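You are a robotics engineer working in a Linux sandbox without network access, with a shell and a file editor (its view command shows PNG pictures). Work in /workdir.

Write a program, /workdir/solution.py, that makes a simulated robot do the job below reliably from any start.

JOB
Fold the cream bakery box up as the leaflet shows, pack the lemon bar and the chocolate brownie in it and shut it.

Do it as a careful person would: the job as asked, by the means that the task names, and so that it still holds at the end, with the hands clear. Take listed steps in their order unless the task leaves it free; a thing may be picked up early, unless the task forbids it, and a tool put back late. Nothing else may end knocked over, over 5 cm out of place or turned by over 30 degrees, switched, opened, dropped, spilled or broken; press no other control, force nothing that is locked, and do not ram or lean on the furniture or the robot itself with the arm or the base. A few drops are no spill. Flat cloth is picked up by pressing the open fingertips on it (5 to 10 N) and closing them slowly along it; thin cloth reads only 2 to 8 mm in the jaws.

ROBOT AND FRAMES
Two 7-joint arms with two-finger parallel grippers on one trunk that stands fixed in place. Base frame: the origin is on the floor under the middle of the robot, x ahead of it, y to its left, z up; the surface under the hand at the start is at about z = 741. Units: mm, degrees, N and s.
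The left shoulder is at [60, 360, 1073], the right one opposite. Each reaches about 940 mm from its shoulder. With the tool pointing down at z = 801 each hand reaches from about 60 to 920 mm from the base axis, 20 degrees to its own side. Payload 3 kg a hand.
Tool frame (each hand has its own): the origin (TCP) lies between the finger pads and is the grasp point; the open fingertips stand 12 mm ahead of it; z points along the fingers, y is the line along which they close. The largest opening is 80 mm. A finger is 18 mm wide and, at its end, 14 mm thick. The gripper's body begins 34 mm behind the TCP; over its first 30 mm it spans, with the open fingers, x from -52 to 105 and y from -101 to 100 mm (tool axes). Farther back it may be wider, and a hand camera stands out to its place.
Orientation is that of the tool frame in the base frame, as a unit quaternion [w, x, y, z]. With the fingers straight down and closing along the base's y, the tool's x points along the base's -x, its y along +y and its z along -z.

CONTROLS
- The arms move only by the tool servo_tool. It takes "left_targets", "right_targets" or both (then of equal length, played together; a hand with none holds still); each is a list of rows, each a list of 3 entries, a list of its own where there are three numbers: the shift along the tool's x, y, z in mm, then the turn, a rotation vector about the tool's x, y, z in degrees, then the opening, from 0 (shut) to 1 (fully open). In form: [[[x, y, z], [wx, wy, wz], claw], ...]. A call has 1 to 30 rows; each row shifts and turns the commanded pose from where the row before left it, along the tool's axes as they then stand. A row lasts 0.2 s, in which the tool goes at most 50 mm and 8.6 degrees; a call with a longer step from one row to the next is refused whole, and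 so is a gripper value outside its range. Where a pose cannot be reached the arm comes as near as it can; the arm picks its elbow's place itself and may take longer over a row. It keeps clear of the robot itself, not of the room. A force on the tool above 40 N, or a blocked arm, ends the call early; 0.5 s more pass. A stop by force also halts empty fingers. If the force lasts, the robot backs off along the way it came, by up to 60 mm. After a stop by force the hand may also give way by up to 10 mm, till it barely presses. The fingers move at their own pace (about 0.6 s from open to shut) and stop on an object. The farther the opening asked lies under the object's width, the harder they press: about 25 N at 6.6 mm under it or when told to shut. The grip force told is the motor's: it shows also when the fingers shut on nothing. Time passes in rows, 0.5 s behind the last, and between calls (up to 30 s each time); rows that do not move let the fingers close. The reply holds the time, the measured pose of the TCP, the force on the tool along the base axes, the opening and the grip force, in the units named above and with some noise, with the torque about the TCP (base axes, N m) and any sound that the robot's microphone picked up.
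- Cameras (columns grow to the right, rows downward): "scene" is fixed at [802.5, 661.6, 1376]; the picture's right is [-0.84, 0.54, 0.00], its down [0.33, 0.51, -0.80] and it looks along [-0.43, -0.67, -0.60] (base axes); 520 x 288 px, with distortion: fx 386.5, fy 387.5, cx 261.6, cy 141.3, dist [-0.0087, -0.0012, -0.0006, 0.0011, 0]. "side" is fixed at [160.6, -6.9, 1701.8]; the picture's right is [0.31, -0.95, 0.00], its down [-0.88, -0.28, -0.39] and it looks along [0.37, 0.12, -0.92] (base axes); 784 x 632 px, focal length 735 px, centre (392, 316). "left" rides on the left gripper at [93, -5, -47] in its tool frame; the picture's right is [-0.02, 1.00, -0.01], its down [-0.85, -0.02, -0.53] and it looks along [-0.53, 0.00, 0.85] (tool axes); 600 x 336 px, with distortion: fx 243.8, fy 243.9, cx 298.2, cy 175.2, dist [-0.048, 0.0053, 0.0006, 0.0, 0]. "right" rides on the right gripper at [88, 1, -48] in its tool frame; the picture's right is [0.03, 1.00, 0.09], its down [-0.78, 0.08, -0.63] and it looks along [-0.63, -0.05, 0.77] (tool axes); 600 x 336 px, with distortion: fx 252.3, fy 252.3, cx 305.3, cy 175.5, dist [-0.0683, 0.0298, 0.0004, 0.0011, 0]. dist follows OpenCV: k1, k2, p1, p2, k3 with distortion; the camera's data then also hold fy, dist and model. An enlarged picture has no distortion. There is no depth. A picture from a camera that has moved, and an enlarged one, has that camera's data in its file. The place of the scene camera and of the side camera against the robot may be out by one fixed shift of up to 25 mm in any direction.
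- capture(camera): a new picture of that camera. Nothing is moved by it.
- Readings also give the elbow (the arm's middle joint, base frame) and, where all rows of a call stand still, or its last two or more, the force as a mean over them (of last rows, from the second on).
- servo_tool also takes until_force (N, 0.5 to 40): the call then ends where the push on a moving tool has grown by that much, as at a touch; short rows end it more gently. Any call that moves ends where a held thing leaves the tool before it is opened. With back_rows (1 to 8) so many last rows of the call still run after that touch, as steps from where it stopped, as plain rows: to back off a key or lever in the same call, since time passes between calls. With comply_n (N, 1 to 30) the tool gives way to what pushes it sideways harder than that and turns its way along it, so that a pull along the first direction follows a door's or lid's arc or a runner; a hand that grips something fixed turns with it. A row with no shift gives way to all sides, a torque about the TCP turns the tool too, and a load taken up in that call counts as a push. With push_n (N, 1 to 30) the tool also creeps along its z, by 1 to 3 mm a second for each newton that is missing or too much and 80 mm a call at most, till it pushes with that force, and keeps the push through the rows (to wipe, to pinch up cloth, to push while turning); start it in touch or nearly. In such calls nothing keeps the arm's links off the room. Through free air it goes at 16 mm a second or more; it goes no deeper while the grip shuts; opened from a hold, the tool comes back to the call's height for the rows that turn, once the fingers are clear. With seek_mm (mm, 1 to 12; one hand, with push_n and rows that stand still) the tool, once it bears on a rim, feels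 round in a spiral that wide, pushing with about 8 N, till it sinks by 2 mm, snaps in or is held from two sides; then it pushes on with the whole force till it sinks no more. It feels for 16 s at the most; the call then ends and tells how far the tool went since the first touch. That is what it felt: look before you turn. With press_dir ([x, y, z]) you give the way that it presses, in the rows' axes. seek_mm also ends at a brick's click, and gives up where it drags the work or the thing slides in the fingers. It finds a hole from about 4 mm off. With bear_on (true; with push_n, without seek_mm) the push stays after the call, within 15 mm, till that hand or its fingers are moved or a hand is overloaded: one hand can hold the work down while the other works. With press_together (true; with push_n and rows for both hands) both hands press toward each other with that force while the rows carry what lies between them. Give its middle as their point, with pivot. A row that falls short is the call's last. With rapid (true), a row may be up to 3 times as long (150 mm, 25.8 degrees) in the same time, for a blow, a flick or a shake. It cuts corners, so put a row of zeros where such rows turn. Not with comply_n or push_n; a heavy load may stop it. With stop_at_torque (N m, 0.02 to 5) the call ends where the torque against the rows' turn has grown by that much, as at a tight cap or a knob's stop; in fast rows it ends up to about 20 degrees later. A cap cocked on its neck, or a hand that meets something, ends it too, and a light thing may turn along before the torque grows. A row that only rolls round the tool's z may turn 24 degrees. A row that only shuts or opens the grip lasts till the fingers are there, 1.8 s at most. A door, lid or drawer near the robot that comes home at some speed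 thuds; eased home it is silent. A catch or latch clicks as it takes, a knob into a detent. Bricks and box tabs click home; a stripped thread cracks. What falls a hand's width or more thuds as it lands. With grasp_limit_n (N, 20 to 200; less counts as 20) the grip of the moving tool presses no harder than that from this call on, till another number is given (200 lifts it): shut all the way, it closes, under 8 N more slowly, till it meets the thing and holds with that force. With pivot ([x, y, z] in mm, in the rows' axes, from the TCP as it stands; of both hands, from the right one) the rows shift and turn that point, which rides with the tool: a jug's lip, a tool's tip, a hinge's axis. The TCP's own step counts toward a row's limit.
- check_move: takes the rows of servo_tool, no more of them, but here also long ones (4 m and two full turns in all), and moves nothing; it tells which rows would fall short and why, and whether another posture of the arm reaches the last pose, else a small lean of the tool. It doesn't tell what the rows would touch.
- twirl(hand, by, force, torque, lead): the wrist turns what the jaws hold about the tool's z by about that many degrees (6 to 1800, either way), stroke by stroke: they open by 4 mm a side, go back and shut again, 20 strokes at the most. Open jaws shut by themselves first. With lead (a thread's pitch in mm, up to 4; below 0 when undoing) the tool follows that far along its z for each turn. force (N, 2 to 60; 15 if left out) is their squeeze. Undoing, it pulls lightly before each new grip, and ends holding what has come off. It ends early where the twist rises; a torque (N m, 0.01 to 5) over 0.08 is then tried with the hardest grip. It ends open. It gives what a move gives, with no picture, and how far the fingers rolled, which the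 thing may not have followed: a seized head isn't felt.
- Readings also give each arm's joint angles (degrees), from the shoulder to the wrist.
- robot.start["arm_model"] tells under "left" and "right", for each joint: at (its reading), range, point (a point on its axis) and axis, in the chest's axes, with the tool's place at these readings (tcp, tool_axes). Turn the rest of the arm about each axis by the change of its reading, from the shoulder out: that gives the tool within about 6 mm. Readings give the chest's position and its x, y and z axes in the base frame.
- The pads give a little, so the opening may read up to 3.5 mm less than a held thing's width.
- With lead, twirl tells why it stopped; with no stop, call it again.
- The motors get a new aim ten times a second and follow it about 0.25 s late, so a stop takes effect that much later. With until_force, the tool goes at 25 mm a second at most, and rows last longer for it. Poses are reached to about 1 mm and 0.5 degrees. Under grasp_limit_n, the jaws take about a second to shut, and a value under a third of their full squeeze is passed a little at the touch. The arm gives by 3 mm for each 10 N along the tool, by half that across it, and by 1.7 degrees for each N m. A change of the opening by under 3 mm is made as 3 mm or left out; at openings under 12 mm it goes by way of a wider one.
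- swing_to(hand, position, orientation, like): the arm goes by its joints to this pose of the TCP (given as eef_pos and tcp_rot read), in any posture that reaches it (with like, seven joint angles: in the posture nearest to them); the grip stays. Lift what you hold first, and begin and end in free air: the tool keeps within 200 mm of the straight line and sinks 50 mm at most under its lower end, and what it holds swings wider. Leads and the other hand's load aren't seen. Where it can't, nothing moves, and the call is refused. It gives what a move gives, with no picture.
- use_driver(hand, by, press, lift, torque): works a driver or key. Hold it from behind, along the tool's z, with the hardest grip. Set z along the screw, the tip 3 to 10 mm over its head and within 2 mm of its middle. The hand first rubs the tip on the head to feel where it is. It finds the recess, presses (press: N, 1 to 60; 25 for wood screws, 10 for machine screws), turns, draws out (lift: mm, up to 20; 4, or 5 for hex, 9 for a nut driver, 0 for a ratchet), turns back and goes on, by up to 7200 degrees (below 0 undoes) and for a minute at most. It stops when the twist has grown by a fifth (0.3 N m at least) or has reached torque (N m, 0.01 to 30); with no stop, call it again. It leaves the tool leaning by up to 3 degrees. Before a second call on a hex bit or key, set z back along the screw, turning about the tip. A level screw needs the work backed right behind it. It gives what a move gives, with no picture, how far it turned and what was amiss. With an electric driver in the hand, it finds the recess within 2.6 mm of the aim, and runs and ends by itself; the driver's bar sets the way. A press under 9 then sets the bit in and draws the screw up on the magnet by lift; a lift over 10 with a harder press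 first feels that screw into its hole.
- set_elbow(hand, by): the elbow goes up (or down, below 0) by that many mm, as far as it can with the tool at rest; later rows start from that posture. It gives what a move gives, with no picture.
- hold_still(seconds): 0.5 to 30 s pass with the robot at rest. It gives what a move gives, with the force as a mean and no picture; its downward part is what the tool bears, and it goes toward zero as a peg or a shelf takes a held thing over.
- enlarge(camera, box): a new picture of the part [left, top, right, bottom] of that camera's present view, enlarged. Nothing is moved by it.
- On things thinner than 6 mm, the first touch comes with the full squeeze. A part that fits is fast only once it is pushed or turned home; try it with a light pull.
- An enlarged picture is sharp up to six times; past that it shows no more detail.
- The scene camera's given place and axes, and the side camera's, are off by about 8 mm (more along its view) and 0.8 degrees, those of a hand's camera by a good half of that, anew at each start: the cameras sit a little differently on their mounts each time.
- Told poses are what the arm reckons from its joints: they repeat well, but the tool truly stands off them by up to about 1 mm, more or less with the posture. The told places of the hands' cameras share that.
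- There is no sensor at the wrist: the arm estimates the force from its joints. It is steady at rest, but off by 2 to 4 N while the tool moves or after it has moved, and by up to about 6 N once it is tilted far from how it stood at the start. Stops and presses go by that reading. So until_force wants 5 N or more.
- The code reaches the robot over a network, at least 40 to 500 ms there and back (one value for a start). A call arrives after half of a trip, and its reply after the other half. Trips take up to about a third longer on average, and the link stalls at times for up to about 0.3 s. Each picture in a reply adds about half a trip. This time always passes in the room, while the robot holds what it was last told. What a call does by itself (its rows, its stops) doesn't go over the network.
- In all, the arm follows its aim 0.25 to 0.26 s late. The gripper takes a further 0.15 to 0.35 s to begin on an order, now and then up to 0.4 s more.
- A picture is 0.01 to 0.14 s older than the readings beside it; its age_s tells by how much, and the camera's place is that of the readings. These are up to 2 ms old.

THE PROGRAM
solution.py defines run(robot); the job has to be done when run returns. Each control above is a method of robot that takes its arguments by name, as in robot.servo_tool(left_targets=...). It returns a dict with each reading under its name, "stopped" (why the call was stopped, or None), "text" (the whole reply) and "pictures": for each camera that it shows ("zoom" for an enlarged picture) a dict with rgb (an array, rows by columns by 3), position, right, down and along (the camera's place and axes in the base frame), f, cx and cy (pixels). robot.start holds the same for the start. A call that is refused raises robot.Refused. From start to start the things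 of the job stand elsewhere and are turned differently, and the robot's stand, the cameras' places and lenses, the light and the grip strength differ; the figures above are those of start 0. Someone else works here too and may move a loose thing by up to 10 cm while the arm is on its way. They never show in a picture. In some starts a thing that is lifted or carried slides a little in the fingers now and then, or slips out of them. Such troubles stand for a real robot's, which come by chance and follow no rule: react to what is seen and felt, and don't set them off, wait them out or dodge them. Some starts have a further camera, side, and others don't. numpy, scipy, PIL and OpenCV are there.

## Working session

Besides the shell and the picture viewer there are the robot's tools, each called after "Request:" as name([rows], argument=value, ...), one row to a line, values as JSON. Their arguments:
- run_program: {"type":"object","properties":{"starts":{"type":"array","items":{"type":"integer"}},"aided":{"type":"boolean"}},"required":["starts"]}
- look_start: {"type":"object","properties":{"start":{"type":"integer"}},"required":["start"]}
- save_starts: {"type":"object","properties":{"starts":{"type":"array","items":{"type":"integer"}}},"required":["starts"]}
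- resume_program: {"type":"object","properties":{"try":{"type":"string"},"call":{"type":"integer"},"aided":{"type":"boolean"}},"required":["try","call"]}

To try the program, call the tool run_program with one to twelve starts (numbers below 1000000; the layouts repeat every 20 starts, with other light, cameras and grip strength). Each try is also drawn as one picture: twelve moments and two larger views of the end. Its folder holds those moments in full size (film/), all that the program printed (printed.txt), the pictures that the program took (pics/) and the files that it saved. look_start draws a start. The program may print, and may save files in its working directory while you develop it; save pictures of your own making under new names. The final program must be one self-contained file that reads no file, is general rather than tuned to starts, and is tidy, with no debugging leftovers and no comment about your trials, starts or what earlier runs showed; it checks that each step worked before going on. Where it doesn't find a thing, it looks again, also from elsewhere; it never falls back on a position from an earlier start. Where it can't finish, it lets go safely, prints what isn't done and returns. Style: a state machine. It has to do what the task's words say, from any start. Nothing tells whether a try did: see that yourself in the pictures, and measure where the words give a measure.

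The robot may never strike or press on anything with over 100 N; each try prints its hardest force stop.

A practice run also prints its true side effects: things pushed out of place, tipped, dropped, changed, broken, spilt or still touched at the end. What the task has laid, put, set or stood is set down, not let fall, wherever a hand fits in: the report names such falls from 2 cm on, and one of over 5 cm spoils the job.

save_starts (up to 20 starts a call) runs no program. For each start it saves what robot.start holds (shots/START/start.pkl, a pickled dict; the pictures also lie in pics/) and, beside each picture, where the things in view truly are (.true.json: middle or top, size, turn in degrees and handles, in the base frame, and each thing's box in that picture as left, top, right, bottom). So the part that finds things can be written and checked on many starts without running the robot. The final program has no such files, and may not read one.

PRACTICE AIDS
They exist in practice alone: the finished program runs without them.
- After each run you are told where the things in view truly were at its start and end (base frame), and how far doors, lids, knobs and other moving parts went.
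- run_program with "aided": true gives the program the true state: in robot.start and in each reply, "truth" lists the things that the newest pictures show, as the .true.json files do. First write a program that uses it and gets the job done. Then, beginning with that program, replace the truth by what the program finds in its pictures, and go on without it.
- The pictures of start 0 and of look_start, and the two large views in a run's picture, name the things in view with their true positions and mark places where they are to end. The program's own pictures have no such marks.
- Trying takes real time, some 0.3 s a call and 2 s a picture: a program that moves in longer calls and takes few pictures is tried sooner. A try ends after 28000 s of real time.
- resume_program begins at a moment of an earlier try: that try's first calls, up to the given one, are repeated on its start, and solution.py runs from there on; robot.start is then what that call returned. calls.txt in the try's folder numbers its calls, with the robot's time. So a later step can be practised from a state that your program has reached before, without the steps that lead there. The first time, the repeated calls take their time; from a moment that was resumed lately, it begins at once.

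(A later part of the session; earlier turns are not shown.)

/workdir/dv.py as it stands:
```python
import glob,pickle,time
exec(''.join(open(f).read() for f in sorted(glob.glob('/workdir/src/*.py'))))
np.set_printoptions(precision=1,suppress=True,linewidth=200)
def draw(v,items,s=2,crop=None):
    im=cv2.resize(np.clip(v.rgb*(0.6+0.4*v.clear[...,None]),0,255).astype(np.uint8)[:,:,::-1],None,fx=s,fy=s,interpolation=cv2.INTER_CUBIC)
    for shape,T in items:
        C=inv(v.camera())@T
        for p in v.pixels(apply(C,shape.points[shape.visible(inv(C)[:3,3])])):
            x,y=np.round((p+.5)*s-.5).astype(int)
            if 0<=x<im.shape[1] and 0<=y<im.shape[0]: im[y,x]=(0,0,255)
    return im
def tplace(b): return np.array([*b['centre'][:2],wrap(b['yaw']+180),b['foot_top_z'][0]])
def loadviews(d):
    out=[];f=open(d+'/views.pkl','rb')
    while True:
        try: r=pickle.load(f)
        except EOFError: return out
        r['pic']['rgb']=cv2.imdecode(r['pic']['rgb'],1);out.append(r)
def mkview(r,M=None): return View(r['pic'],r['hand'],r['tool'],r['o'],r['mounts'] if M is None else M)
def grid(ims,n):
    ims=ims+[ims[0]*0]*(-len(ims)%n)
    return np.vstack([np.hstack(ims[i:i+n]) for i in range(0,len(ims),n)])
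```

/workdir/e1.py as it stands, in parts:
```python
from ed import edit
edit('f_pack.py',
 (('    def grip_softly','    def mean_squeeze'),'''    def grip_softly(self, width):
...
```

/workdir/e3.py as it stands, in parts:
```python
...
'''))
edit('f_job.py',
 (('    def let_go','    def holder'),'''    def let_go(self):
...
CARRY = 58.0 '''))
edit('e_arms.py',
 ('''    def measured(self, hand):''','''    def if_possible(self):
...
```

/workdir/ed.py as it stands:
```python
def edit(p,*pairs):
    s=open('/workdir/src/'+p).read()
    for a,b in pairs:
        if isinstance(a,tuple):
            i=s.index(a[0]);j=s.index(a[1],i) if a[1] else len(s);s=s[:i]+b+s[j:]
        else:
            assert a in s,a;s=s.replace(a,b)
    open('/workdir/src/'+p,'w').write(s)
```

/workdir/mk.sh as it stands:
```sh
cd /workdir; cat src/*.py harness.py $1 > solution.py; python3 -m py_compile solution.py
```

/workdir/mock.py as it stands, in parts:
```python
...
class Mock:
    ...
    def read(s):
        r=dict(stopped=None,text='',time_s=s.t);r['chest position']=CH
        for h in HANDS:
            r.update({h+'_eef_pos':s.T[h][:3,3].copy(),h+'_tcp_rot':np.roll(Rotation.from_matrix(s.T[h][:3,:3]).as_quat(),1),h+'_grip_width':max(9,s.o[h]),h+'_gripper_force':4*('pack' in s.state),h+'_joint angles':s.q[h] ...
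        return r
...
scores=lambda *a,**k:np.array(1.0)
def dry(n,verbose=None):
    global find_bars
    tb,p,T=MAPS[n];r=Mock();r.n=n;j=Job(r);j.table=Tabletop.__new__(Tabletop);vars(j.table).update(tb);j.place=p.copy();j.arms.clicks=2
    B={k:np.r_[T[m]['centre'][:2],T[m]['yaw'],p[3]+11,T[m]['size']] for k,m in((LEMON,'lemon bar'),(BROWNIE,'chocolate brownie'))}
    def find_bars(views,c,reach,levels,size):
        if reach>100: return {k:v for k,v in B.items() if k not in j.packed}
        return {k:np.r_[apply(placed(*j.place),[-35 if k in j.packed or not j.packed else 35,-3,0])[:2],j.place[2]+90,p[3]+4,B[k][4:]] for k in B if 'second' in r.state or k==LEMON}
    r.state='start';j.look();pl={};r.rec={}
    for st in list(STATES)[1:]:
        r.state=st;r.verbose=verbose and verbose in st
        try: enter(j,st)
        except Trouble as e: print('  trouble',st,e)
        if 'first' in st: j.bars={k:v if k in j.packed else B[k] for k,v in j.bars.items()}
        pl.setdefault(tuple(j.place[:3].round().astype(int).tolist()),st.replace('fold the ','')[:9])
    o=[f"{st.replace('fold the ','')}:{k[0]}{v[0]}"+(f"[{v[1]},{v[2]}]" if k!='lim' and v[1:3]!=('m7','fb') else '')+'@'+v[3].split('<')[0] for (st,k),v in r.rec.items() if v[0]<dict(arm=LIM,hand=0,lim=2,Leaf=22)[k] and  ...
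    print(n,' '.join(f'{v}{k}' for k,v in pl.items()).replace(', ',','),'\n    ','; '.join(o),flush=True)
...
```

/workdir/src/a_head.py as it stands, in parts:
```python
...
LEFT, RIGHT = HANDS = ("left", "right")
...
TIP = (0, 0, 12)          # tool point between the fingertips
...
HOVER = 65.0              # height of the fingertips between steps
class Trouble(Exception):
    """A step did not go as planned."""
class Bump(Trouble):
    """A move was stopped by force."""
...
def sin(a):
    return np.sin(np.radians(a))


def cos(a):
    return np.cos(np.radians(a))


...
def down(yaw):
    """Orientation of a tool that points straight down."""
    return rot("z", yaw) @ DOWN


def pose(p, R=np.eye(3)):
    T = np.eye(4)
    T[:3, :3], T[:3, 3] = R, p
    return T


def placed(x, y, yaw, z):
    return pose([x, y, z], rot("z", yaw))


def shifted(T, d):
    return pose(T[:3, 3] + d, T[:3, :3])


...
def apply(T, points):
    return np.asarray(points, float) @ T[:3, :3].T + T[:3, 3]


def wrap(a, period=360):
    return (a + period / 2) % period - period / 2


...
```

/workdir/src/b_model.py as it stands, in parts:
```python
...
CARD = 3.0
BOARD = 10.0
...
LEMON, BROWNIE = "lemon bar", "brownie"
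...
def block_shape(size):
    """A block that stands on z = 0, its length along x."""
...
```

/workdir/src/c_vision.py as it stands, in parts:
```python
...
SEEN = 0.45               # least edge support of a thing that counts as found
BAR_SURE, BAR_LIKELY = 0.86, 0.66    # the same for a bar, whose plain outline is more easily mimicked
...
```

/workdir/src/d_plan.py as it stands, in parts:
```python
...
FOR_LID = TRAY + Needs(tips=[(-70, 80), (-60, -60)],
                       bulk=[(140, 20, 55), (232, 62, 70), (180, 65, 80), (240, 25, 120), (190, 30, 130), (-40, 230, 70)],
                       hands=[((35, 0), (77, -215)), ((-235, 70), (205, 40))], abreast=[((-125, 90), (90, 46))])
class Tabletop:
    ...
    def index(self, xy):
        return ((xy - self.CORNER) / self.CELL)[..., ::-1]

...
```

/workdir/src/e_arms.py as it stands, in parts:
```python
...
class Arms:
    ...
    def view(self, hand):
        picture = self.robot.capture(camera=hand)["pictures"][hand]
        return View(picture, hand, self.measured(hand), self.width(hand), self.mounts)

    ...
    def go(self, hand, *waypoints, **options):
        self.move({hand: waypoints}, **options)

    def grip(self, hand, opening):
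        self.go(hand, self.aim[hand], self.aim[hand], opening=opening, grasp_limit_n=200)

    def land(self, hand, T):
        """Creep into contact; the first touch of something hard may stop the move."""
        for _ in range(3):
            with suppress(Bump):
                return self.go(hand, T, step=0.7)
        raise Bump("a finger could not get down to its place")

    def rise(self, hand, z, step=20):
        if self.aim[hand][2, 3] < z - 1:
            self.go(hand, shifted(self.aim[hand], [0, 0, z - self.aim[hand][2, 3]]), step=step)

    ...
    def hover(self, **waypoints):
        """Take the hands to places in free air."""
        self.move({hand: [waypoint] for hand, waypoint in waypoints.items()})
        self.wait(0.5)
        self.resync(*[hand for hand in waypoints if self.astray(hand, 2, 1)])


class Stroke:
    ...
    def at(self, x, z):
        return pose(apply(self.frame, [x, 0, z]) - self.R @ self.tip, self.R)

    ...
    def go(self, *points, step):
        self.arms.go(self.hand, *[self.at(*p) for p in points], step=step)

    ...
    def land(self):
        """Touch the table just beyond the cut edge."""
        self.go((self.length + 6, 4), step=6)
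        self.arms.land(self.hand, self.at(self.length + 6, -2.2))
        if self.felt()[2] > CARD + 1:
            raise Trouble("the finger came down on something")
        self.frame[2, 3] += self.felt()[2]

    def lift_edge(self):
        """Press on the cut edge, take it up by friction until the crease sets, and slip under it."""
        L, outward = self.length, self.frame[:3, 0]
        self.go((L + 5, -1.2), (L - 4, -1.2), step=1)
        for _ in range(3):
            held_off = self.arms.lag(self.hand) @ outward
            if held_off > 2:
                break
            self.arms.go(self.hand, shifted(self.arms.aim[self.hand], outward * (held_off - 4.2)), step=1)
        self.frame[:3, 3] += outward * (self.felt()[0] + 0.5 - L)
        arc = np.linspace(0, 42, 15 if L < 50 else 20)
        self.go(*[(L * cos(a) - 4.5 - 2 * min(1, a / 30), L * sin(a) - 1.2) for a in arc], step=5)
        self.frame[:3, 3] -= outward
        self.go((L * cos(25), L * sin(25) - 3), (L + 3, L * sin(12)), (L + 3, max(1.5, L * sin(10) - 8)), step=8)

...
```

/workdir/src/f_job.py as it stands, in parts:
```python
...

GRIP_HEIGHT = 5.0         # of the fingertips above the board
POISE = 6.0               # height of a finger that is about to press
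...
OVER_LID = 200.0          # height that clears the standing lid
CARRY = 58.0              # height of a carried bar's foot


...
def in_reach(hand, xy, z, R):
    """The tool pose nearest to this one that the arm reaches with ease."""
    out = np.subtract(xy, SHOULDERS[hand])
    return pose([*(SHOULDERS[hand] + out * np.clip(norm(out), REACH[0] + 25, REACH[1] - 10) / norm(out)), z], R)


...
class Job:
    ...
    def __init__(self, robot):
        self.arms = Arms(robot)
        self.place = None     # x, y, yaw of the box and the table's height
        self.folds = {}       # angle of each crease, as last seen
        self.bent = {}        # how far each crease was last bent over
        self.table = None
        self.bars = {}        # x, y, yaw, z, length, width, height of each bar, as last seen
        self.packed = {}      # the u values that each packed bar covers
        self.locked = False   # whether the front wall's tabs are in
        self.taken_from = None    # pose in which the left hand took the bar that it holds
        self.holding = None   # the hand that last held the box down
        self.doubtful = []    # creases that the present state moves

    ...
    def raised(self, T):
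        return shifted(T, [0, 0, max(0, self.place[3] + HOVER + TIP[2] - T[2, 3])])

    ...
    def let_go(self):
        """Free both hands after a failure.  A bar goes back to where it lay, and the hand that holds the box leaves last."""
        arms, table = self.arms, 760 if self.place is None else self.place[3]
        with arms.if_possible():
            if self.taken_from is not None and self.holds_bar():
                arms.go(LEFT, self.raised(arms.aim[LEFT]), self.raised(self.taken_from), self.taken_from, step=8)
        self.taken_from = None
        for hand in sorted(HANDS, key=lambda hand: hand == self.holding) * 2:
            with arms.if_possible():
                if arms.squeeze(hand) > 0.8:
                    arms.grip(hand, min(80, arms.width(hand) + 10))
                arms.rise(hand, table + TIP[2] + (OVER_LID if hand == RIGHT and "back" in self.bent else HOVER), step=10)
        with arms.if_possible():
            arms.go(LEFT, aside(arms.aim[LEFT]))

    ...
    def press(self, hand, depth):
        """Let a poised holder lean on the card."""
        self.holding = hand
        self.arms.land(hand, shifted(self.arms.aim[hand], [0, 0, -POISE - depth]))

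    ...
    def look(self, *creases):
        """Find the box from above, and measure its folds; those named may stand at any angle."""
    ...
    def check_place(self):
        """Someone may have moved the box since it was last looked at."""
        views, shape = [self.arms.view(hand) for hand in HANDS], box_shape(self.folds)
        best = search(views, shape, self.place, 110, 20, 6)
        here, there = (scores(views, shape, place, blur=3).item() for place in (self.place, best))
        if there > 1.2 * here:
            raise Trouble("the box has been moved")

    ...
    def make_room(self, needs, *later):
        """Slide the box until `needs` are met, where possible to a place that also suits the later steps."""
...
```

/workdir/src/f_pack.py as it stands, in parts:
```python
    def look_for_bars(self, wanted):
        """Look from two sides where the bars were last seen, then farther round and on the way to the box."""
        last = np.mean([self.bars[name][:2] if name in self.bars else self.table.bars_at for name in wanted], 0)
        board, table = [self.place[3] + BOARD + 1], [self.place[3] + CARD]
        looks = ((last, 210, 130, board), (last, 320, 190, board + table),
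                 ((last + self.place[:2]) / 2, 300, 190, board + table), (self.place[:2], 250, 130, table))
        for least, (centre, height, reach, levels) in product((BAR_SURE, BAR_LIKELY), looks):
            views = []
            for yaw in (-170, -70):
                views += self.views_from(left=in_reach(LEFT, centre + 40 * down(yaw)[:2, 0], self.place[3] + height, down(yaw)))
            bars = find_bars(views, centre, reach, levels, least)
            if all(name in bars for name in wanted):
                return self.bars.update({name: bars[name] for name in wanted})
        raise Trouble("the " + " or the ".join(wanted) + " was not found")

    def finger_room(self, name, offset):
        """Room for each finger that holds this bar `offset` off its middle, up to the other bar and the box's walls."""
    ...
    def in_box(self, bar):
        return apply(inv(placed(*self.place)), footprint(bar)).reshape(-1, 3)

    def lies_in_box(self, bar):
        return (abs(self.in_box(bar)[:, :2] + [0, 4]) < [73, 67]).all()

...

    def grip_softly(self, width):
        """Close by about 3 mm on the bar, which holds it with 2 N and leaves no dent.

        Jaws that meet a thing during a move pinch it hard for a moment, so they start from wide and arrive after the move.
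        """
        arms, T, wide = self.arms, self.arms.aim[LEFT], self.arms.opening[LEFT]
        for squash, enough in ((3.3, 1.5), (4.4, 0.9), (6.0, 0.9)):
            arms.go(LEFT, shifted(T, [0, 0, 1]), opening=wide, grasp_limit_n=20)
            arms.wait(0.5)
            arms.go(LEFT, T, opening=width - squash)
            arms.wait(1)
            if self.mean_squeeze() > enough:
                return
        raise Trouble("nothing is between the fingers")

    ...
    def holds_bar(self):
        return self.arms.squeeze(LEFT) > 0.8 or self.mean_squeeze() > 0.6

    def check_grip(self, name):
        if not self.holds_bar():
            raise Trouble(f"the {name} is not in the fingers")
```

```bash
cd /workdir && for d in runs/075*; do echo -n "${d##*start}: "; grep -E "servo pack_bar:(30|33|36) " $d/log.txt | sed -E 's/.* L\([^)]*,([0-9]+)\) e.* w([0-9./]+)(.*)/z\1 \2\3/; s/box=[^ ]*//; s/(lem|cho)=-?[0-9]+,-?[0-9]+,([0-9]+),-?[0-9]+,/\1 \2 t/; s/!STOP.*/!/' | tr '\n' '|'; echo; done; grep -l "not in the fingers" runs/*/log.txt; awk '/== pack the second bar \(call 373/{f=1} f' runs/075_start69/log.txt | grep -E "pack_bar|let_go|# " | grep -v "mean_sq" | cut -c1-200 | sed -n 4,32p
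```

```text
69: z75 45.6/45.6/2.0 lem 821 t0|z74 45.6/45.6/2.2 lem 820 t0|z21 45.6/45.6/2.7  lem 766 t0|z75 46.7/46.5/1.6 cho 819 t0|z75 46.7/46.5/1.9  lem 766 t0 cho=576,-64,789,-131,31|z75 47.0/46.1/3.6 cho 816 t11|z75 47.0/46.1/3.7 cho 816 t11|z25 46.7/46.1/0.8  lem 765 t0 cho=531,-169,766,-132,5|
70: z75 40.0/40.1/2.5 cho 805 t0|z76 40.0/40.1/2.7 cho 806 t0|z21 40.0/40.1/2.3 cho 751 t0|z75 40.6/40.3/3.0 lem 806 t0|z75 40.6/40.3/2.8 lem 806 t0|z21 40.6/40.3/3.0 lem 752 t0|
72: z75 41.2/40.9/2.0 lem 813 t0|z75 41.2/40.9/2.2 lem 813 t0|z21 41.2/40.9/2.4  lem 759 t0|z75 41.6/41.8/1.8 cho 814 t0|z75 41.6/41.8/1.8 cho 813 t0|z21 41.8/41.8/1.4 cho 759 t0|
73: z75 48.3/48.1/2.0 lem 815 t0|z75 48.3/48.1/2.2 lem 815 t0|z21 48.3/48.1/2.0  lem 760 t0|z75 48.1/47.8/2.1 cho 814 t0|z75 48.1/47.8/2.5 cho 813 t0|z26 47.9/47.8/1.0 s+=88  lem 760 t0 cho=506,-101,761,59,1|
74: z75 47.3/46.8/1.7 cho 809 t0|z75 47.3/46.8/1.5 cho 808 t0|z22 47.3/46.8/2.0  cho 755 t0|z76 80.1/80.0/0.0 lem 809 t0|z75 47.7/47.3/2.0 lem 807 t0|z26 48.0/47.3/2.6 s+=88  lem 756 t1 cho=550,-131,755,60,0|
76: z75 42.5/41.9/1.5 lem 803 t0|z75 42.5/41.9/1.2 lem 802 t0|z21 42.5/41.9/1.6  lem 748 t0|z75 42.2/42.3/2.3 cho 804 t0|z74 42.2/42.3/2.7 cho 803 t0|z21 42.2/42.3/2.0 cho 749 t0|
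77: z74 48.4/48.1/1.9 lem 813 t0|z75 48.4/48.1/1.9 lem 813 t0|z21 48.4/48.1/2.0  lem 759 t0|z75 49.3/48.7/3.5 cho 809 t0|z74 49.6/48.7/3.5 cho 805 t0|z38 49.0/48.7/1.6 s+=88  lem 758 t0 cho=564,-72,762,-142,2 !|z28 49.6/48.7/3.7  lem 758 t0 cho=563,-70,758,-142,0|
78: z74 46.4/46.8/3.0 lem 821 t0|z74 46.4/46.8/3.1 lem 820 t0|z21 46.4/46.8/2.9  lem 767 t0|z74 80.0/80.0/0.0 cho 821 t0|z74 45.8/46.4/2.9 cho 821 t0|z27 45.4/46.4/2.3 s+=88  lem 767 t0 cho=624,-139,771,-137,1|
79: z75 43.8/43.4/1.4 lem 813 t0|z75 43.8/43.4/1.6 lem 814 t0|z21 43.8/43.4/1.5  lem 760 t0|z75 43.8/44.6/2.3 cho 813 t0|z75 43.8/44.6/2.2 cho 812 t0|z21 43.8/44.6/2.4 cho 758 t0|
85: z74 45.2/44.8/1.5 lem 818 t0|z75 45.2/44.8/2.0 lem 818 t0|z21 45.6/44.8/1.9 s-=88  lem 763 t0|z75 44.9/45.4/1.7 cho 818 t0|z75 44.9/45.4/2.1 cho 818 t0|z27 44.9/45.4/1.2 s+=88  lem 763 t0 cho=489,-174,769,62,0|
runs/060_start15/log.txt
runs/072_start60/log.txt
#  bars bro 624,147,34,758,101,49,25 s1.01
397 servo hover:2<pack_bar:24 L(-101,295,77) e(0.0,-0.2,0.0) F(0,-0,0) w77.0/76.4/0.1 
400 servo pack_bar:27 L(-101,295,27) e(0.6,0.1,0.2) F(1,1,-1) w77.0/76.4/0.1 
401 servo grip_softly:7<pack_bar:29 L(-101,295,28) e(0.6,-0.0,0.1) F(1,0,-1) w77.0/76.4/0.1 
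403 servo grip_softly:9<pack_bar:29 L(-101,295,27) e(0.6,0.1,0.2) F(1,1,-1) w52.9/46.1/0.1 cho=625,147,768,-145,10
408 servo pack_bar:30 L(-101,295,75) e(0.0,-0.4,-0.1) F(1,1,-4) w47.0/46.1/3.6 cho=624,147,816,-145,11
409 servo pack_bar:33 L(37,-3,75) e(-0.2,-0.2,0.1) F(1,1,-3) w47.0/46.1/3.7 cho=530,-169,816,-131,11
412 servo pack_bar:36 L(38,-3,25) e(0.8,-0.0,4.4) F(3,-0,1) w46.7/46.1/0.8 box=507,-144,-42t0 lem=482,-125,765,-132,0 cho=531,-169,766,-132,5
413 servo grip:1<pack_bar:37 L(38,-3,25) e(0.8,-0.2,4.5) F(-1,1,3) w53.2/53.1/0.1 s+=88 box=510,-145,-42t0 lem=481,-124,765,-132,0 cho=533,-171,765,-132,0 !STOP stopped in row 1 (left hand): the force
# TROUBLE Bump('a hand met something') ['pack_bar', 'grip', 'go', 'move'] [46.0, 51.0, 2.8, 86.6, -3.3, 41.5, -81.5] [-0.7, -6.5, -5.7, 140.9, -0.8, 45.3, -50.5]
417 servo rise:2<let_go:11 L(38,-3,75) e(-0.2,-0.1,-1.8) F(1,0,-1) w53.2/53.1/0.1 
418 servo let_go:13 L(-41,87,76) e(-0.1,0.8,-0.8) F(1,1,-2) w53.2/53.1/0.1 
# fit True 509.3,-145.6,-42.3,749.6 err -0.7,-0.6,-0.3,0.1 s0.89 s-=89/89 e--=90/86 e-+=90/90 s+=87/88 e+-=86/85 e++=90/90 fr=89/89 in=90/96 w-=56/53 w+=56/56 fl=99/96 0.6s
# == pack the second bar (call 422, t 930)
423 servo pack_bar:5 L(-123,40,189) e(0.4,0.9,-0.5) F(-0,1,-1) w79.9/80.0/0.1 R(196,-186,230) e(-0.7,0.1,0.4) F(-1,1,-1) w79.9/80.0/0.0 
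#  bars
#  bars
#  bars lem 482,-123,48,752,100,48,26 s1.40 bro 532,-166,48,753,103,49,27 s1.10
444 servo hover:2<pack_bar:24 L(23,-1,77) e(0.4,-0.5,-0.0) F(1,0,-0) w77.0/77.0/0.0 
447 servo pack_bar:27 L(23,-1,39) e(0.3,-0.5,12.2) F(1,0,1) w77.0/77.0/0.0 lem=481,-124,764,-132,0 cho=531,-169,765,-132,0 !STOP stopped in row 13 (left hand): the force on the tool changed by as much
# TROUBLE Bump('a hand met something') ['pack_bar', 'go', 'move'] [43.6, 48.3, 5.4, 89.2, -6.0, 42.8, -80.0] [-1.0, -5.6, -5.8, 139.9, -0.7, 45.4, -51.1]
448 servo rise:2<let_go:11 L(22,0,76) e(-0.7,0.7,-0.8) F(2,1,-1) w77.0/77.0/0.0 lem=481,-124,766,-132,0 cho=531,-169,766,-132,0
449 servo let_go:13 L(-58,89,77) e(0.0,0.4,0.1) F(0,1,-2) w77.0/77.0/0.0 
# fit True 509.5,-145.7,-42.2,749.6 err -0.5,-0.7,-0.2,0.1 s0.90 s-=89/89 e--=90/86 e-+=90/90 s+=87/88 e+-=86/85 e++=90/90 fr=89/89 in=90/96 w-=56/53 w+=56/56 fl=99/96 0.6s
# == pack the second bar (call 453, t 994)
454 servo pack_bar:5 L(-118,40,189) e(-0.8,0.9,-1.0) F(0,2,-0) w79.9/80.0/0.1 R(196,-187,231) e(0.1,-0.2,0.6) F(-3,1,-1) w79.9/80.0/0.1 
#  bars lem 483,-124,48,758,100,48,24 s1.41 bro 530,-169,49,760,107,51,27 s1.11
462 servo hover:2<pack_bar:24 L(22,-4,77) e(0.2,-0.4,0.2) F(1,0,0) w79.9/79.0/0.1 
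465 servo pack_bar:27 L(22,-4,40) e(0.2,-0.3,12.8) F(1,0,0) w79.9/79.0/0.1 lem=481,-124,765,-132,0 cho=531,-169,765,-132,0 !STOP stopped in row 12 (left hand): the force on the tool changed by as much
```

```bash
cd /workdir && cat > t14.py <<'EOF'
from dv import *
import sys
R=loadviews(glob.glob('runs/'+sys.argv[1])[0]);ns=[int(a) for a in sys.argv[2:]]
ims=[cv2.putText(r['pic']['rgb'][:,:,::-1].copy(),str(r['n']),(5,20),0,0.6,(0,0,255),2) for r in R if r['n'] in ns]
cv2.imwrite('o.png',grid(ims,2))
EOF
python3 t14.py 075_start69 333 334 363 364
```

```text
(no output)
```

View /workdir/o.png

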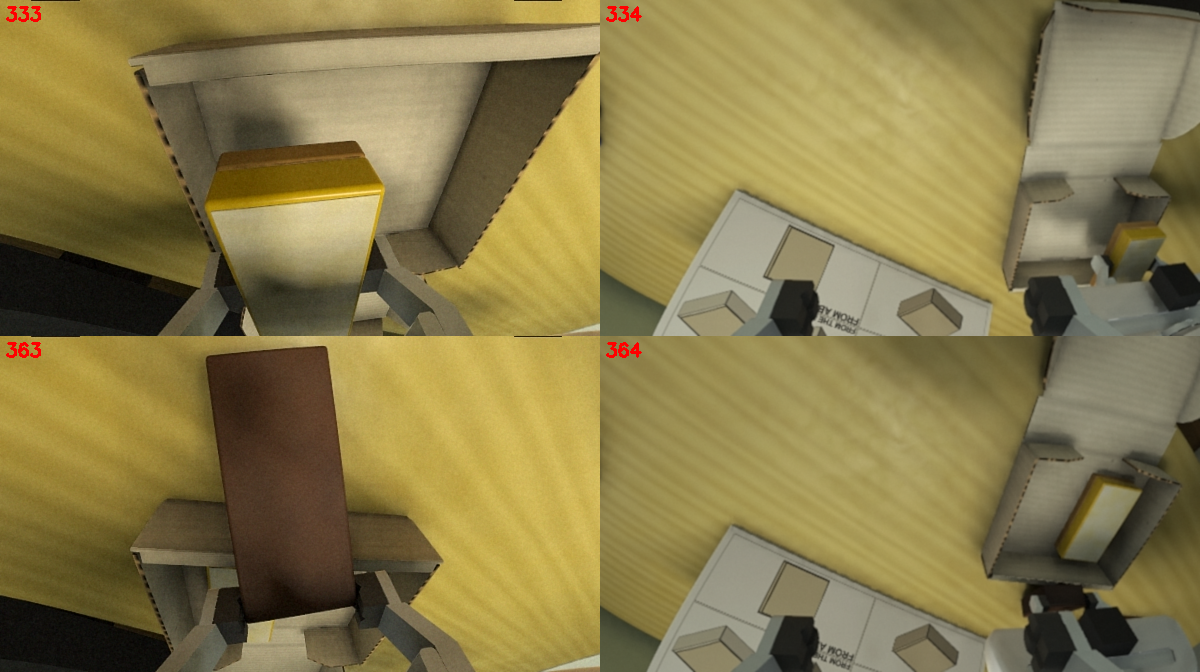

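```bash
cd /workdir && for s in 73 74 77 78 85; do grep -E "servo (pack_bar:(36|39)|grip:1<pack)" runs/075_start$s/log.txt | tail -3 | cut -c1-190; done; grep -E "servo (pack_bar:36)" runs/072_start6*/log.txt | cut -c10-150; sed -n '/== fold the near wing (call 232/,/== fold the far wing/p' runs/075_start85/log.txt | grep -E "land|# |approach:8" | cut -c1-230
```

```text
456 servo pack_bar:36 L(42,-4,26) e(0.4,-0.8,5.1) F(-3,-0,11) w47.9/47.8/1.0 s+=88 box=478,-79,-32t0 lem=451,-66,760,57,0 cho=506,-101,761,59,1
457 servo grip:1<pack_bar:37 L(41,-3,26) e(0.3,-0.5,4.8) F(1,1,-0) w55.1/54.8/0.5 box=481,-81,-33t0 lem=447,-65,760,58,0 cho=507,-101,760,59,0
458 servo pack_bar:39 L(42,-3,77) e(0.3,-0.3,0.2) F(1,0,-1) w55.1/54.8/0.1 cho=506,-101,760,59,0
368 servo pack_bar:36 L(40,-3,26) e(1.0,-0.4,5.0) F(-1,0,8) w48.0/47.3/2.6 s+=88 box=579,-142,-29t0 lem=607,-162,756,62,1 cho=550,-131,755,60,0
369 servo grip:1<pack_bar:37 L(40,-4,26) e(1.1,-0.5,5.0) F(1,-0,0) w54.6/54.3/0.1 box=582,-143,-30t0 lem=608,-163,755,61,0 cho=548,-130,755,61,0
370 servo pack_bar:39 L(39,-3,77) e(-0.1,0.3,-0.1) F(2,0,-1) w54.8/54.3/0.0 lem=608,-162,755,62,0 cho=547,-128,755,62,0
366 servo pack_bar:36 L(43,-2,28) e(2.0,0.9,7.4) F(-4,-0,18) w49.6/48.7/3.7 box=544,-40,-53t0 lem=521,-19,758,-145,0 cho=563,-70,758,-142,0
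367 servo grip:1<pack_bar:37 L(43,-2,28) e(1.3,0.6,6.7) F(-0,-1,1) w56.3/55.7/0.1 box=546,-43,-53t0 lem=518,-16,758,-143,0 cho=564,-71,758,-142,0
368 servo pack_bar:39 L(41,-3,77) e(0.2,0.1,-0.1) F(0,1,-2) w56.3/55.7/0.2 cho=563,-70,758,-142,0
374 servo pack_bar:36 L(40,-3,27) e(1.4,0.2,5.6) F(-4,-1,10) w45.4/46.4/2.3 s+=88 box=602,-110,-48t0 lem=579,-90,767,41,0 cho=624,-139,771,-137,1
375 servo grip:1<pack_bar:37 L(40,-3,26) e(1.3,0.2,5.2) F(-1,-1,1) w53.8/53.4/0.1 box=605,-112,-48t0 lem=577,-89,767,42,0 cho=625,-141,767,-137,0
376 servo pack_bar:39 L(38,-3,77) e(-0.2,0.1,-0.1) F(1,-1,-1) w53.8/53.4/0.0 cho=623,-139,767,-137,0
449 servo pack_bar:36 L(37,-3,27) e(1.1,-0.1,5.7) F(-4,2,9) w44.9/45.4/1.2 s+=88 box=458,-153,-28t0 lem=429,-142,763,61,0 cho=489,-174,769,62,0
450 servo grip:1<pack_bar:37 L(38,-3,27) e(1.3,-0.3,6.0) F(-0,-2,0) w51.9/52.4/0.0 box=461,-155,-28t0 lem=432,-143,763,61,0 cho=490,-174,763,62,0
451 servo pack_bar:39 L(36,-3,77) e(-0.1,-0.1,0.3) F(0,-1,-2) w51.9/52.4/0.1 lem=430,-142,763,62,0 cho=489,-174,763,62,0
start60/log.txt:397 servo pack_bar:36 L(-36,-4,21) e(-0.2,-0.9,0.2) F(1,0,4) w36.7/37.3/3.7 lem=560,-72,757,60,0
start60/log.txt:448 servo pack_bar:36 L(34,-3,21) e(0.4,-0.2,-0.0) F(1,1,1) w37.5/38.7/4.3 cho=618,-106,757,-119,0
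start61/log.txt:322 servo pack_bar:36 L(-36,-3,21) e(-0.3,-0.1,-0.3) F(0,0,1) w41.4/40.6/2.4 box=569,-72,-26t0 lem=536,-60,764,63,0
start61/log.txt:359 servo pack_bar:36 L(34,-3,21) e(-0.1,0.2,-0.2) F(0,2,1) w41.8/40.8/2.1 cho=595,-88,765,-116,0
start62/log.txt:344 servo pack_bar:36 L(-36,-3,20) e(0.4,0.1,-0.6) F(-1,-0,2) w42.2/42.6/2.7 box=556,-18,-41t0 lem=528,2,757,49,0
start62/log.txt:381 servo pack_bar:36 L(34,-3,21) e(-0.1,-0.0,-0.1) F(-0,0,3) w42.2/42.1/3.3 cho=576,-40,758,49,0
start63/log.txt:337 servo pack_bar:36 L(-36,-3,22) e(0.3,-0.0,0.8) F(1,1,3) w45.5/46.2/3.5 box=550,-157,-50t0 lem=525,-135,752,40,0
start63/log.txt:374 servo pack_bar:36 L(37,-3,26) e(1.4,-0.0,4.8) F(-2,0,-0) w44.2/44.0/2.3 cho=569,-185,755,40,1 !STOP stopped in row 14 (le
start64/log.txt:339 servo pack_bar:36 L(-36,-4,21) e(0.4,-0.9,-0.4) F(0,1,-1) w43.2/43.6/1.5 box=660,-35,-58t0 lem=639,-8,749,-148,0
start64/log.txt:376 servo pack_bar:36 L(34,-3,20) e(0.2,0.2,-0.5) F(-1,-1,-1) w41.9/42.2/3.4 cho=674,-63,749,32,0
start66/log.txt:404 servo pack_bar:36 L(-36,-3,21) e(0.4,-0.2,0.3) F(1,1,1) w42.4/41.2/1.9 box=571,-95,-28t0 cho=539,-82,758,-118,0
start66/log.txt:440 servo pack_bar:36 L(34,-3,21) e(0.1,-0.0,0.0) F(-0,-0,1) w42.2/41.6/2.1 lem=598,-112,757,63,0 cho=538,-82,757,-118,0
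start67/log.txt:442 servo pack_bar:36 L(-36,-3,20) e(0.2,0.2,-0.7) F(0,-0,-2) w44.6/44.5/3.5 ba=0 li=0 box=523,10,-58t0 lem=502,36,755,-148,0
start67/log.txt:479 servo pack_bar:36 L(39,-2,27) e(1.3,0.9,5.5) F(0,-1,-2) w45.4/45.1/1.9 s+=88 box=522,12,-58t0 lem=503,35,754,-148,0 cho=5
# == fold the near wing (call 232, t 491)
239 servo approach:8<slide:9 L(-101,74,70) e(0.0,-0.8,-0.4) F(1,-1,-0) w79.6/80.0/0.1 R(53,-107,25) e(0.1,-0.4,-0.2) F(-0,0,-0) w80.0/80.0/0.0 
240 servo land:4<press:3 L(-101,75,62) e(0.1,-0.5,2.4) F(1,-1,3) w79.6/80.0/0.1 
241 servo land:4<press:3 L(-101,75,62) e(0.0,-0.4,2.4) F(1,-1,3) w79.6/80.0/0.3 R(53,-106,18) e(0.0,-0.2,3.3) F(1,-2,9) w80.0/80.0/0.2 
# fit True 546.2,-130.3,-35.7,745.7 err -0.8,-0.3,0.3,0.2 s0.92 s-=89/89 e--=86/84 e-+=90/90 s+=89/89 e+-=86/85 e++=90/90 fr=89/89 in=90/99 0.4s
256 servo approach:8<fold:5 L(-171,-178,29) e(0.3,-0.4,-0.1) F(2,-1,-1) w79.6/80.0/0.1 R(68,-249,25) e(-0.1,-0.1,0.0) F(1,1,0) w80.0/80.0/0.0 
257 servo land:2<fold:6 L(-171,-178,18) e(-0.2,0.2,0.5) F(0,-0,-1) w79.6/80.0/0.1 
258 servo land:4<land:3 L(-171,-178,14) e(-0.0,-0.4,2.6) F(-3,1,6) w79.2/80.0/0.0 
259 servo land:4<press:3 L(-171,-179,14) e(0.1,-1.2,2.5) F(-1,-1,-1) w79.6/80.0/0.0 R(67,-248,17) e(-0.6,1.2,9.8) F(0,1,6) w80.0/80.0/0.0 box=546,-130,-36t0 !STOP stopped in row 26 (right hand): the force on the tool passed its li
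260 servo land:4<press:3 R(66,-247,17) e(-1.9,2.0,9.9) F(0,1,7) w80.0/80.0/0.1 box=545,-130,-36t0 !STOP stopped in row 14 (right hand): the force on the tool passed its limit at 47 N (the readings are from after th
261 servo land:4<press:3 L(-170,-177,14) e(0.5,1.1,-0.2) F(-0,2,2) w79.6/80.0/0.1 R(66,-249,17) e(-2.1,0.3,9.7) F(-3,3,9) w80.0/80.0/0.0 box=547,-133,-37t0 !STOP stopped in row 15 (right hand): the force on the tool passed its lim
# TROUBLE Bump('a finger could not get down to its place') ['fold_wing', 'fold', 'press', 'land'] [62.7, 37.3, 2.4, 116.3, 1.3, 26.8, -62.1] [-27.3, 22.2, 15.1, 153.0, -42.1, 4.0, -24.8]
# fit True 546.1,-133.7,-36.8,745.7 err -0.9,-0.7,0.2,0.2 s0.90 s-=89/89 e--=86/84 e-+=90/90 s+=89/89 e+-=86/85 e++=90/90 fr=89/89 in=90/99 w-=0/0 1.6s
# == fold the near wing (call 270, t 576)
278 servo approach:8<fold:5 L(-171,-179,29) e(-0.2,-1.3,0.4) F(1,0,1) w79.6/80.0/0.0 R(68,-249,25) e(-0.1,0.1,-0.0) F(-0,-0,1) w80.0/80.0/0.2 
279 servo land:2<fold:6 L(-171,-179,18) e(-0.5,-0.8,0.1) F(-1,-0,1) w79.6/80.0/0.1 
280 servo land:4<land:3 L(-171,-179,14) e(0.2,-1.2,2.5) F(-4,-1,8) w78.8/80.0/0.1 
281 servo land:4<press:3 L(-170,-179,14) e(1.0,-0.9,2.6) F(-1,2,-0) w79.6/80.0/0.1 R(67,-248,18) e(-0.6,1.0,10.3) F(0,1,5) w80.0/80.0/0.0 box=546,-134,-37t0 !STOP stopped in row 26 (right hand): the force on the tool passed its li
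282 servo land:4<press:3 R(68,-248,18) e(-0.2,0.8,10.4) F(2,11,35) w79.6/80.0/0.2 
# fit True 548.3,-137.7,-38.5,745.7 err -0.7,-0.7,0.5,0.2 s0.90 s-=89/89 e--=86/84 e-+=90/90 s+=89/89 e+-=86/85 e++=90/90 fr=89/89 in=90/99 w-=54/53 1.8s
# == fold the far wing (call 296, t 633)
```

```bash
cd /workdir && cat > e4.py <<'EOF'
from ed import edit
edit('f_pack.py',
 ('return self.bars.update({name: bars[name] for name in wanted})','return self.note_bars({name: bars[name] for name in wanted})'),
 (('    def lies_in_box','    def grip_softly'),'''    def note_bars(self, seen):
        self.bars.update(seen)
        self.packed += [name for name, bar in seen.items() if (abs(self.in_box(bar)[:, :2] + [0, 4]) < [73, 67]).all()]

    def look_into_box(self):
        self.packed = []
        self.note_bars(find_bars(self.look(), self.place[:2], 60, [self.place[3] + CARD + 1], BAR_SURE))

    def pack_bar(self, count):
        """Move one more bar into the box, unless that holds `count` bars already."""
        self.doubtful = []
        self.make_room(FOR_LID)
        self.look_into_box()
        wanted = [name for name in (LEMON, BROWNIE) if name not in self.packed]
        if len(self.packed) < count:
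            self.arms.go(RIGHT, in_reach(RIGHT, self.place[:2] + [20, -270], self.place[3] + 230, down(45)))
            self.look_for_bars(wanted)
        if len(self.packed) < count:
            name, offset = max(product([name for name in wanted if name not in self.packed], (0, -10, 10)),
                               key=lambda grasp: min(*self.finger_room(*grasp), 4 if grasp[1] else 40))
            self.lay_bar(name, self.take_bar(name, offset))
            self.look_into_box()
        if len(self.packed) < count:
            raise Trouble("a bar is missing from the box")

    def take_bar(self, name, offset):
        """Lift a bar by its long sides, `offset` off its middle; return the middle of its foot in the tool frame."""
        arms, bar, room = self.arms, self.bars[name], self.finger_room(name, offset)
        if room.min() < 0:
            raise Trouble(f"there is no room for the fingers beside the {name}")
        play, width = np.maximum(room - 4, 2), bar[5] + 0.7
        play = np.minimum(play, 27 - min(*play, 13.5))

        def over_bar(foot):
            xy = apply(placed(*bar[:4]), [offset, (play[1] - play[0]) / 2, 0])[:2]
            return pose([*xy, self.place[3] + foot + GRIP_HEIGHT + TIP[2]], down(wrap(bar[2] + 110, 180) - 110))

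        arms.hover(left=(over_bar(HOVER - GRIP_HEIGHT), min(80, width + play.sum())))
        if scores([arms.view(LEFT)], block_shape(bar[4:]), bar[:4], blur=1.5).item() < SEEN:
            raise Trouble(f"the {name} is no longer where it was")
        arms.go(LEFT, over_bar(BOARD), step=4, until_force=10)
        self.way_back = [over_bar(BOARD)]
        self.grip_softly(width)
        self.way_back.insert(0, over_bar(CARRY))
        arms.go(LEFT, over_bar(CARRY), step=8)
        self.check_grip(name)
        return apply(inv(arms.aim[LEFT]), [*bar[:2], self.place[3] + CARRY]) * [1, 0, 1]

    def lay_bar(self, name, foot):
        """Lay the held bar along a side of the box, or in the middle of the room that the other one leaves."""
        arms, u = self.arms, -36.0
        for other in self.packed:
            taken = self.in_box(self.bars[other])[:, 0]
            u = (taken.max() + 80) / 2 if taken.mean() < 0 else (taken.min() - 80) / 2
        arms.go(LEFT, self.at([u, -3, CARRY], down(-90), foot), step=12, turn=4)
        self.check_place()
        self.check_grip(name)
        arms.go(LEFT, self.at([u, -3, IN_TRAY - GRIP_HEIGHT], down(-90), foot), step=4)
        self.way_back = []
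        arms.grip(LEFT, arms.opening[LEFT] + 7)
        arms.go(LEFT, self.raised(arms.aim[LEFT]), step=5)

'''),
 ('((3.3, 1.5), (4.4, 0.9), (6.0, 0.9))','((3.5, 1.7), (4.4, 0.9), (6.0, 0.9))'),
 ('Close by about 3 mm','Close by 3 to 4 mm'))
edit('f_job.py',
 ('GRIP_HEIGHT = 5.0 ','GRIP_HEIGHT = 7.0 '),
 ("CARRY = 58.0              # height of a carried bar's foot\n","CARRY = 72.0              # height of a carried bar's foot; it clears the walls even if the bar sags\nIN_TRAY = 17.0            # height of the fingertips at which the knuckles reach the walls\n"),
 ('''        self.packed = {}      # the u values that each packed bar covers''','''        self.packed = []      # the bars that were seen to lie in the box'''),
 ('''        self.taken_from = None    # pose in which the left hand took the bar that it holds''','''        self.way_back = []    # poses that return the bar in the left hand to where it lay'''),
 ('''            if self.taken_from is not None and self.holds_bar():
                arms.go(LEFT, self.raised(arms.aim[LEFT]), self.raised(self.taken_from), self.taken_from, step=8)
        self.taken_from = None
''','''            if self.way_back and self.holds_bar():
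                arms.rise(LEFT, self.way_back[0][2, 3], step=8)
                arms.go(LEFT, *self.way_back, step=8)
        self.way_back = []
'''),
 ('[0, 0, -POISE - depth]))','[0, 0, -POISE - depth]), ease=depth / 6)'))
edit('e_arms.py',
 (('    def land(self, hand, T)','        raise Bump("a finger could'),'''    def land(self, hand, T, ease=0.0):
        """Creep into contact.  The first touch of something hard may stop the move; then aim higher by `ease`."""
        for stops in range(3):
            with suppress(Bump):
                return self.go(hand, shifted(T, [0, 0, stops * ease]), step=0.7)
'''),
 ('(L * cos(a) - 4.5 - 2 * min(1, a / 30), L * sin(a) - 1.2)','(L * cos(a) - press - 2 * min(1, a / 30), L * sin(a) - 1.2)'),
 ('        arc = np.linspace(0, 42, 15 if L < 50 else 20)\n','        press, arc = (4.5, np.linspace(0, 42, 15)) if L < 50 else (5.7, np.linspace(0, 42, 20))\n'))
EOF
python3 e4.py && python3 - <<'EOF'
s=open('/workdir/mock.py').read()
i=s.index("        return {k:np.r_[apply(placed(*j.place)");j=s.index("    r.state='start'")
s=s[:i]+"        return {k:np.r_[apply(placed(*j.place),[-35+70*i,-3,0])[:2],j.place[2]+90,p[3]+4,B[k][4:]] for i,k in enumerate(laid)}\n    laid=[];_l=j.lay_bar;j.lay_bar=lambda k,f:(_l(k,f),laid.append(k))\n"+s[j:]
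s=s.replace("        if 'first' in st: j.bars={k:v if k in j.packed else B[k] for k,v in j.bars.items()}\n","")
open('/workdir/mock.py','w').write(s)
EOF
python3 mock.py 3 7; cat > x5.py <<'EOF'
STOP_AT='fold the near wing'
EOF
./mk.sh x5.py
```

```text
7 near side(419,-73,-13) near wing(563,77,-39) pack the (521,53,-60) 
     
3 near side(440,-160,-30) near wing(572,-52,-27) pack the (476,-88,-30) 
     
```

Request:
resume_program(try="075_start73", call=178, aided=true)

```text
start 73: the program ran to its end; ended at 530 s after 87 calls; force stops 0; side effects: none; picture: runs/076_start73/film.png
truly, at the start (base frame, mm): cream bakery box middle [492.0, -90.0, 745.0], turned 164.0 degrees; lemon bar middle [450.0, 245.0, 767.0], turned 77.0 degrees; cream bakery box inside top [492.0, -91.0, 747.0], turned 164.0 degrees; chocolate brownie middle [532.0, 174.0, 767.0], turned 68.0 degrees; bakery box leaflet middle [787.0, -66.0, 877.0], turned -82.0 degrees; cream bakery box left side middle [591.0, -118.0, 745.0], turned to 0.0 degrees (shut 90.0, open 0.0); cream bakery box left back ear middle [564.0, -212.0, 745.0], turned to 0.0 degrees (shut 90.0, open 0.0); cream bakery box left front ear middle [619.0, -22.0, 745.0], turned to -0.0 degrees (shut 90.0, open 0.0); cream bakery box back wall middle [465.0, -184.0, 745.0], turned to -0.0 degrees (shut 90.0, open 0.0); cream bakery box front wall middle [519.0, 5.0, 745.0], turned to -0.0 degrees (shut 90.0, open 0.0); serving board middle [486.0, 207.0, 749.0], turned 48.0 degrees; cream bakery box wall top middle [526.0, 29.0, 745.0], turned to -0.0 degrees (shut 90.0, open 0.0); cream bakery box left lid wing middle [528.0, -302.0, 745.0], turned to 0.0 degrees (shut 90.0, open 0.0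); cream bakery box inner wall middle [533.0, 52.0, 745.0], turned to 0.0 degrees (shut 90.0, open 0.0); cream bakery box lid middle [439.0, -273.0, 745.0], turned to 0.0 degrees (shut 90.0, open 0.0); cream bakery box right side middle [393.0, -61.0, 745.0], turned to 0.0 degrees (shut 90.0, open 0.0)
truly, at the end (base frame, mm): cream bakery box middle [449.0, -110.0, 745.0], turned 145.0 degrees; lemon bar middle [450.0, 245.0, 767.0], turned 77.0 degrees; cream bakery box inside top [448.0, -111.0, 747.0], turned 145.0 degrees; chocolate brownie middle [532.0, 174.0, 767.0], turned 68.0 degrees; cream bakery box left back ear middle [453.0, -205.0, 767.0], turned to 85.7 degrees (shut 90.0, open 0.0); cream bakery box right front ear middle [447.0, -18.0, 768.0], turned to 89.5 degrees (shut 90.0, open 0.0); cream bakery box wall top middle [492.0, -50.0, 789.0], turned to 80.4 degrees (shut 90.0, open 0.0); cream bakery box left side middle [516.0, -157.0, 767.0], turned to 88.6 degrees (shut 90.0, open 0.0); cream bakery box right side middle [382.0, -63.0, 767.0], turned to 88.6 degrees (shut 90.0, open 0.0); cream bakery box inner wall middle [489.0, -53.0, 768.0], turned to 98.5 degrees (shut 90.0, open 0.0); cream bakery box front wall middle [494.0, -47.0, 767.0], turned to 89.4 degrees (shut 90.0, open 0.0); cream bakery box back wall middle [393.0, -190.0, 745.0], turned to -0.0 degrees (shut 90.0, open 0.0); cream bakery box left lid wing middle [414.0, -322.0, 745.0], turned to 0.0 degrees (shut 90.0, open 0.0); cream bakery box left front ear middle [537.0, -82.0, 768.0], turned to 89.5 degrees (shut 90.0, open 0.0); cream bakery box right back ear middle [358.0, -139.0, 767.0], turned to 84.2 degrees (shut 90.0, open 0.0); cream bakery box lid middle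 [339.0, -266.0, 745.0], turned to 0.0 degrees (shut 90.0, open 0.0)
truly, parts that move: cream bakery box left side turns from 90 (shut) to 0 (open) degrees: 0 at the start, 0 to 146.6 on the way, 88.6 at the end; cream bakery box left back ear turns from 90 (shut) to 0 (open) degrees: 0 at the start, -28.1 to 161.2 on the way, 85.7 at the end; cream bakery box left front ear turns from 90 (shut) to 0 (open) degrees: -0 at the start, -28.2 to 161.7 on the way, 89.5 at the end; cream bakery box back wall turns from 90 (shut) to 0 (open) degrees: -0 at the start, -0 to 0.4 on the way, -0 at the end; cream bakery box front wall turns from 90 (shut) to 0 (open) degrees: -0 at the start, -0.1 to 90.8 on the way, 89.4 at the end; cream bakery box wall top turns from 90 (shut) to 0 (open) degrees: -0 at the start, -0.2 to 97.8 on the way, 80.4 at the end; cream bakery box left lid wing turns from 90 (shut) to 0 (open) degrees: 0 at the start, 0 to 0.1 on the way, 0 at the end; cream bakery box inner wall turns from 90 (shut) to 0 (open) degrees: 0 at the start, -1.4 to 107.9 on the way, 98.5 at the end
Could not lock the front wall: the tabs are not in their slots.
```

Request:
resume_program(try="075_start76", call=171, aided=true)

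```text
start 76: the program ran to its end; ended at 524 s after 95 calls; force stops 0; side effects: none; picture: runs/077_start76/film.png
truly, at the start (base frame, mm): cream bakery box middle [583.0, -111.0, 734.0], turned 171.0 degrees; lemon bar middle [461.0, 165.0, 756.0], turned 117.0 degrees; cream bakery box inside top [583.0, -113.0, 735.0], turned 171.0 degrees; chocolate brownie middle [519.0, 220.0, 756.0], turned 142.0 degrees; serving board middle [493.0, 198.0, 737.0], turned -18.0 degrees; cream bakery box back wall middle [567.0, -208.0, 734.0], turned to -0.0 degrees (shut 90.0, open 0.0); cream bakery box right back ear middle [466.0, -191.0, 734.0], turned to 0.0 degrees (shut 90.0, open 0.0); cream bakery box lid middle [553.0, -300.0, 734.0], turned to 0.0 degrees (shut 90.0, open 0.0); cream bakery box right lid wing middle [460.0, -288.0, 734.0], turned to 0.0 degrees (shut 90.0, open 0.0); cream bakery box right side middle [481.0, -95.0, 734.0], turned to 0.0 degrees (shut 90.0, open 0.0); cream bakery box inner wall middle [606.0, 35.0, 734.0], turned to 0.0 degrees (shut 90.0, open 0.0); cream bakery box left back ear middle [669.0, -224.0, 734.0], turned to 0.0 degrees (shut 90.0, open 0.0); cream bakery box left lid wing middle [645.0, -317.0, 734.0], turned to 0.0 degrees (shut 90.0, open 0.0); cream bakery box lid flap middle [539.0, -387.0, 734.0], turned to 0.0 degrees (shut 90.0, open 0.0); cream bakery box wall top middle [602.0, 11.0, 734.0], turned to -0.0 degrees (shut 90.0, open 0.0); cream bakery box left side middle [685.0, -127.0, 734.0], turned to 0.0 degrees (shut 90.0, open 0.0)
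truly, at the end (base frame, mm): cream bakery box middle [524.0, -140.0, 734.0], turned 148.0 degrees; lemon bar middle [461.0, 165.0, 756.0], turned 117.0 degrees; cream bakery box inside top [523.0, -142.0, 735.0], turned 148.0 degrees; chocolate brownie middle [519.0, 220.0, 756.0], turned 142.0 degrees; cream bakery box left back ear middle [532.0, -235.0, 756.0], turned to 83.4 degrees (shut 90.0, open 0.0); cream bakery box right front ear middle [516.0, -49.0, 756.0], turned to 89.5 degrees (shut 90.0, open 0.0); cream bakery box wall top middle [563.0, -78.0, 777.0], turned to 80.7 degrees (shut 90.0, open 0.0); cream bakery box left side middle [593.0, -184.0, 755.0], turned to 88.6 degrees (shut 90.0, open 0.0); cream bakery box right side middle [454.0, -97.0, 755.0], turned to 88.6 degrees (shut 90.0, open 0.0); cream bakery box inner wall middle [561.0, -81.0, 757.0], turned to 98.2 degrees (shut 90.0, open 0.0); cream bakery box front wall middle [565.0, -75.0, 755.0], turned to 89.4 degrees (shut 90.0, open 0.0); cream bakery box back wall middle [471.0, -223.0, 734.0], turned to -0.0 degrees (shut 90.0, open 0.0); cream bakery box left lid wing middle [499.0, -354.0, 734.0], turned to 0.1 degrees (shut 90.0, open 0.0); cream bakery box left front ear middle [609.0, -107.0, 756.0], turned to 89.5 degrees (shut 90.0, open 0.0); cream bakery box right back ear middle [434.0, -174.0, 756.0], turned to 83.4 degrees (shut 90.0, open 0.0); cream bakery box lid middle [422.0, -302.0, 734.0], turned to 0.0 degrees (shut 90.0, open 0.0)
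truly, parts that move: cream bakery box back wall turns from 90 (shut) to 0 (open) degrees: -0 at the start, -0.1 to 0.4 on the way, -0 at the end; cream bakery box right back ear turns from 90 (shut) to 0 (open) degrees: 0 at the start, -27.9 to 162 on the way, 83.4 at the end; cream bakery box lid turns from 90 (shut) to 0 (open) degrees: 0 at the start, 0 to 0.1 on the way, 0 at the end; cream bakery box right lid wing turns from 90 (shut) to 0 (open) degrees: 0 at the start, 0 to 0 on the way, 0 at the end; cream bakery box right side turns from 90 (shut) to 0 (open) degrees: 0 at the start, 0 to 146.1 on the way, 88.6 at the end; cream bakery box inner wall turns from 90 (shut) to 0 (open) degrees: 0 at the start, -1.3 to 108 on the way, 98.2 at the end; cream bakery box left back ear turns from 90 (shut) to 0 (open) degrees: 0 at the start, -27.5 to 162.4 on the way, 83.4 at the end; cream bakery box left lid wing turns from 90 (shut) to 0 (open) degrees: 0 at the start, 0 to 0.1 on the way, 0.1 at the end
Could not lock the front wall: the tabs are not in their slots.
```

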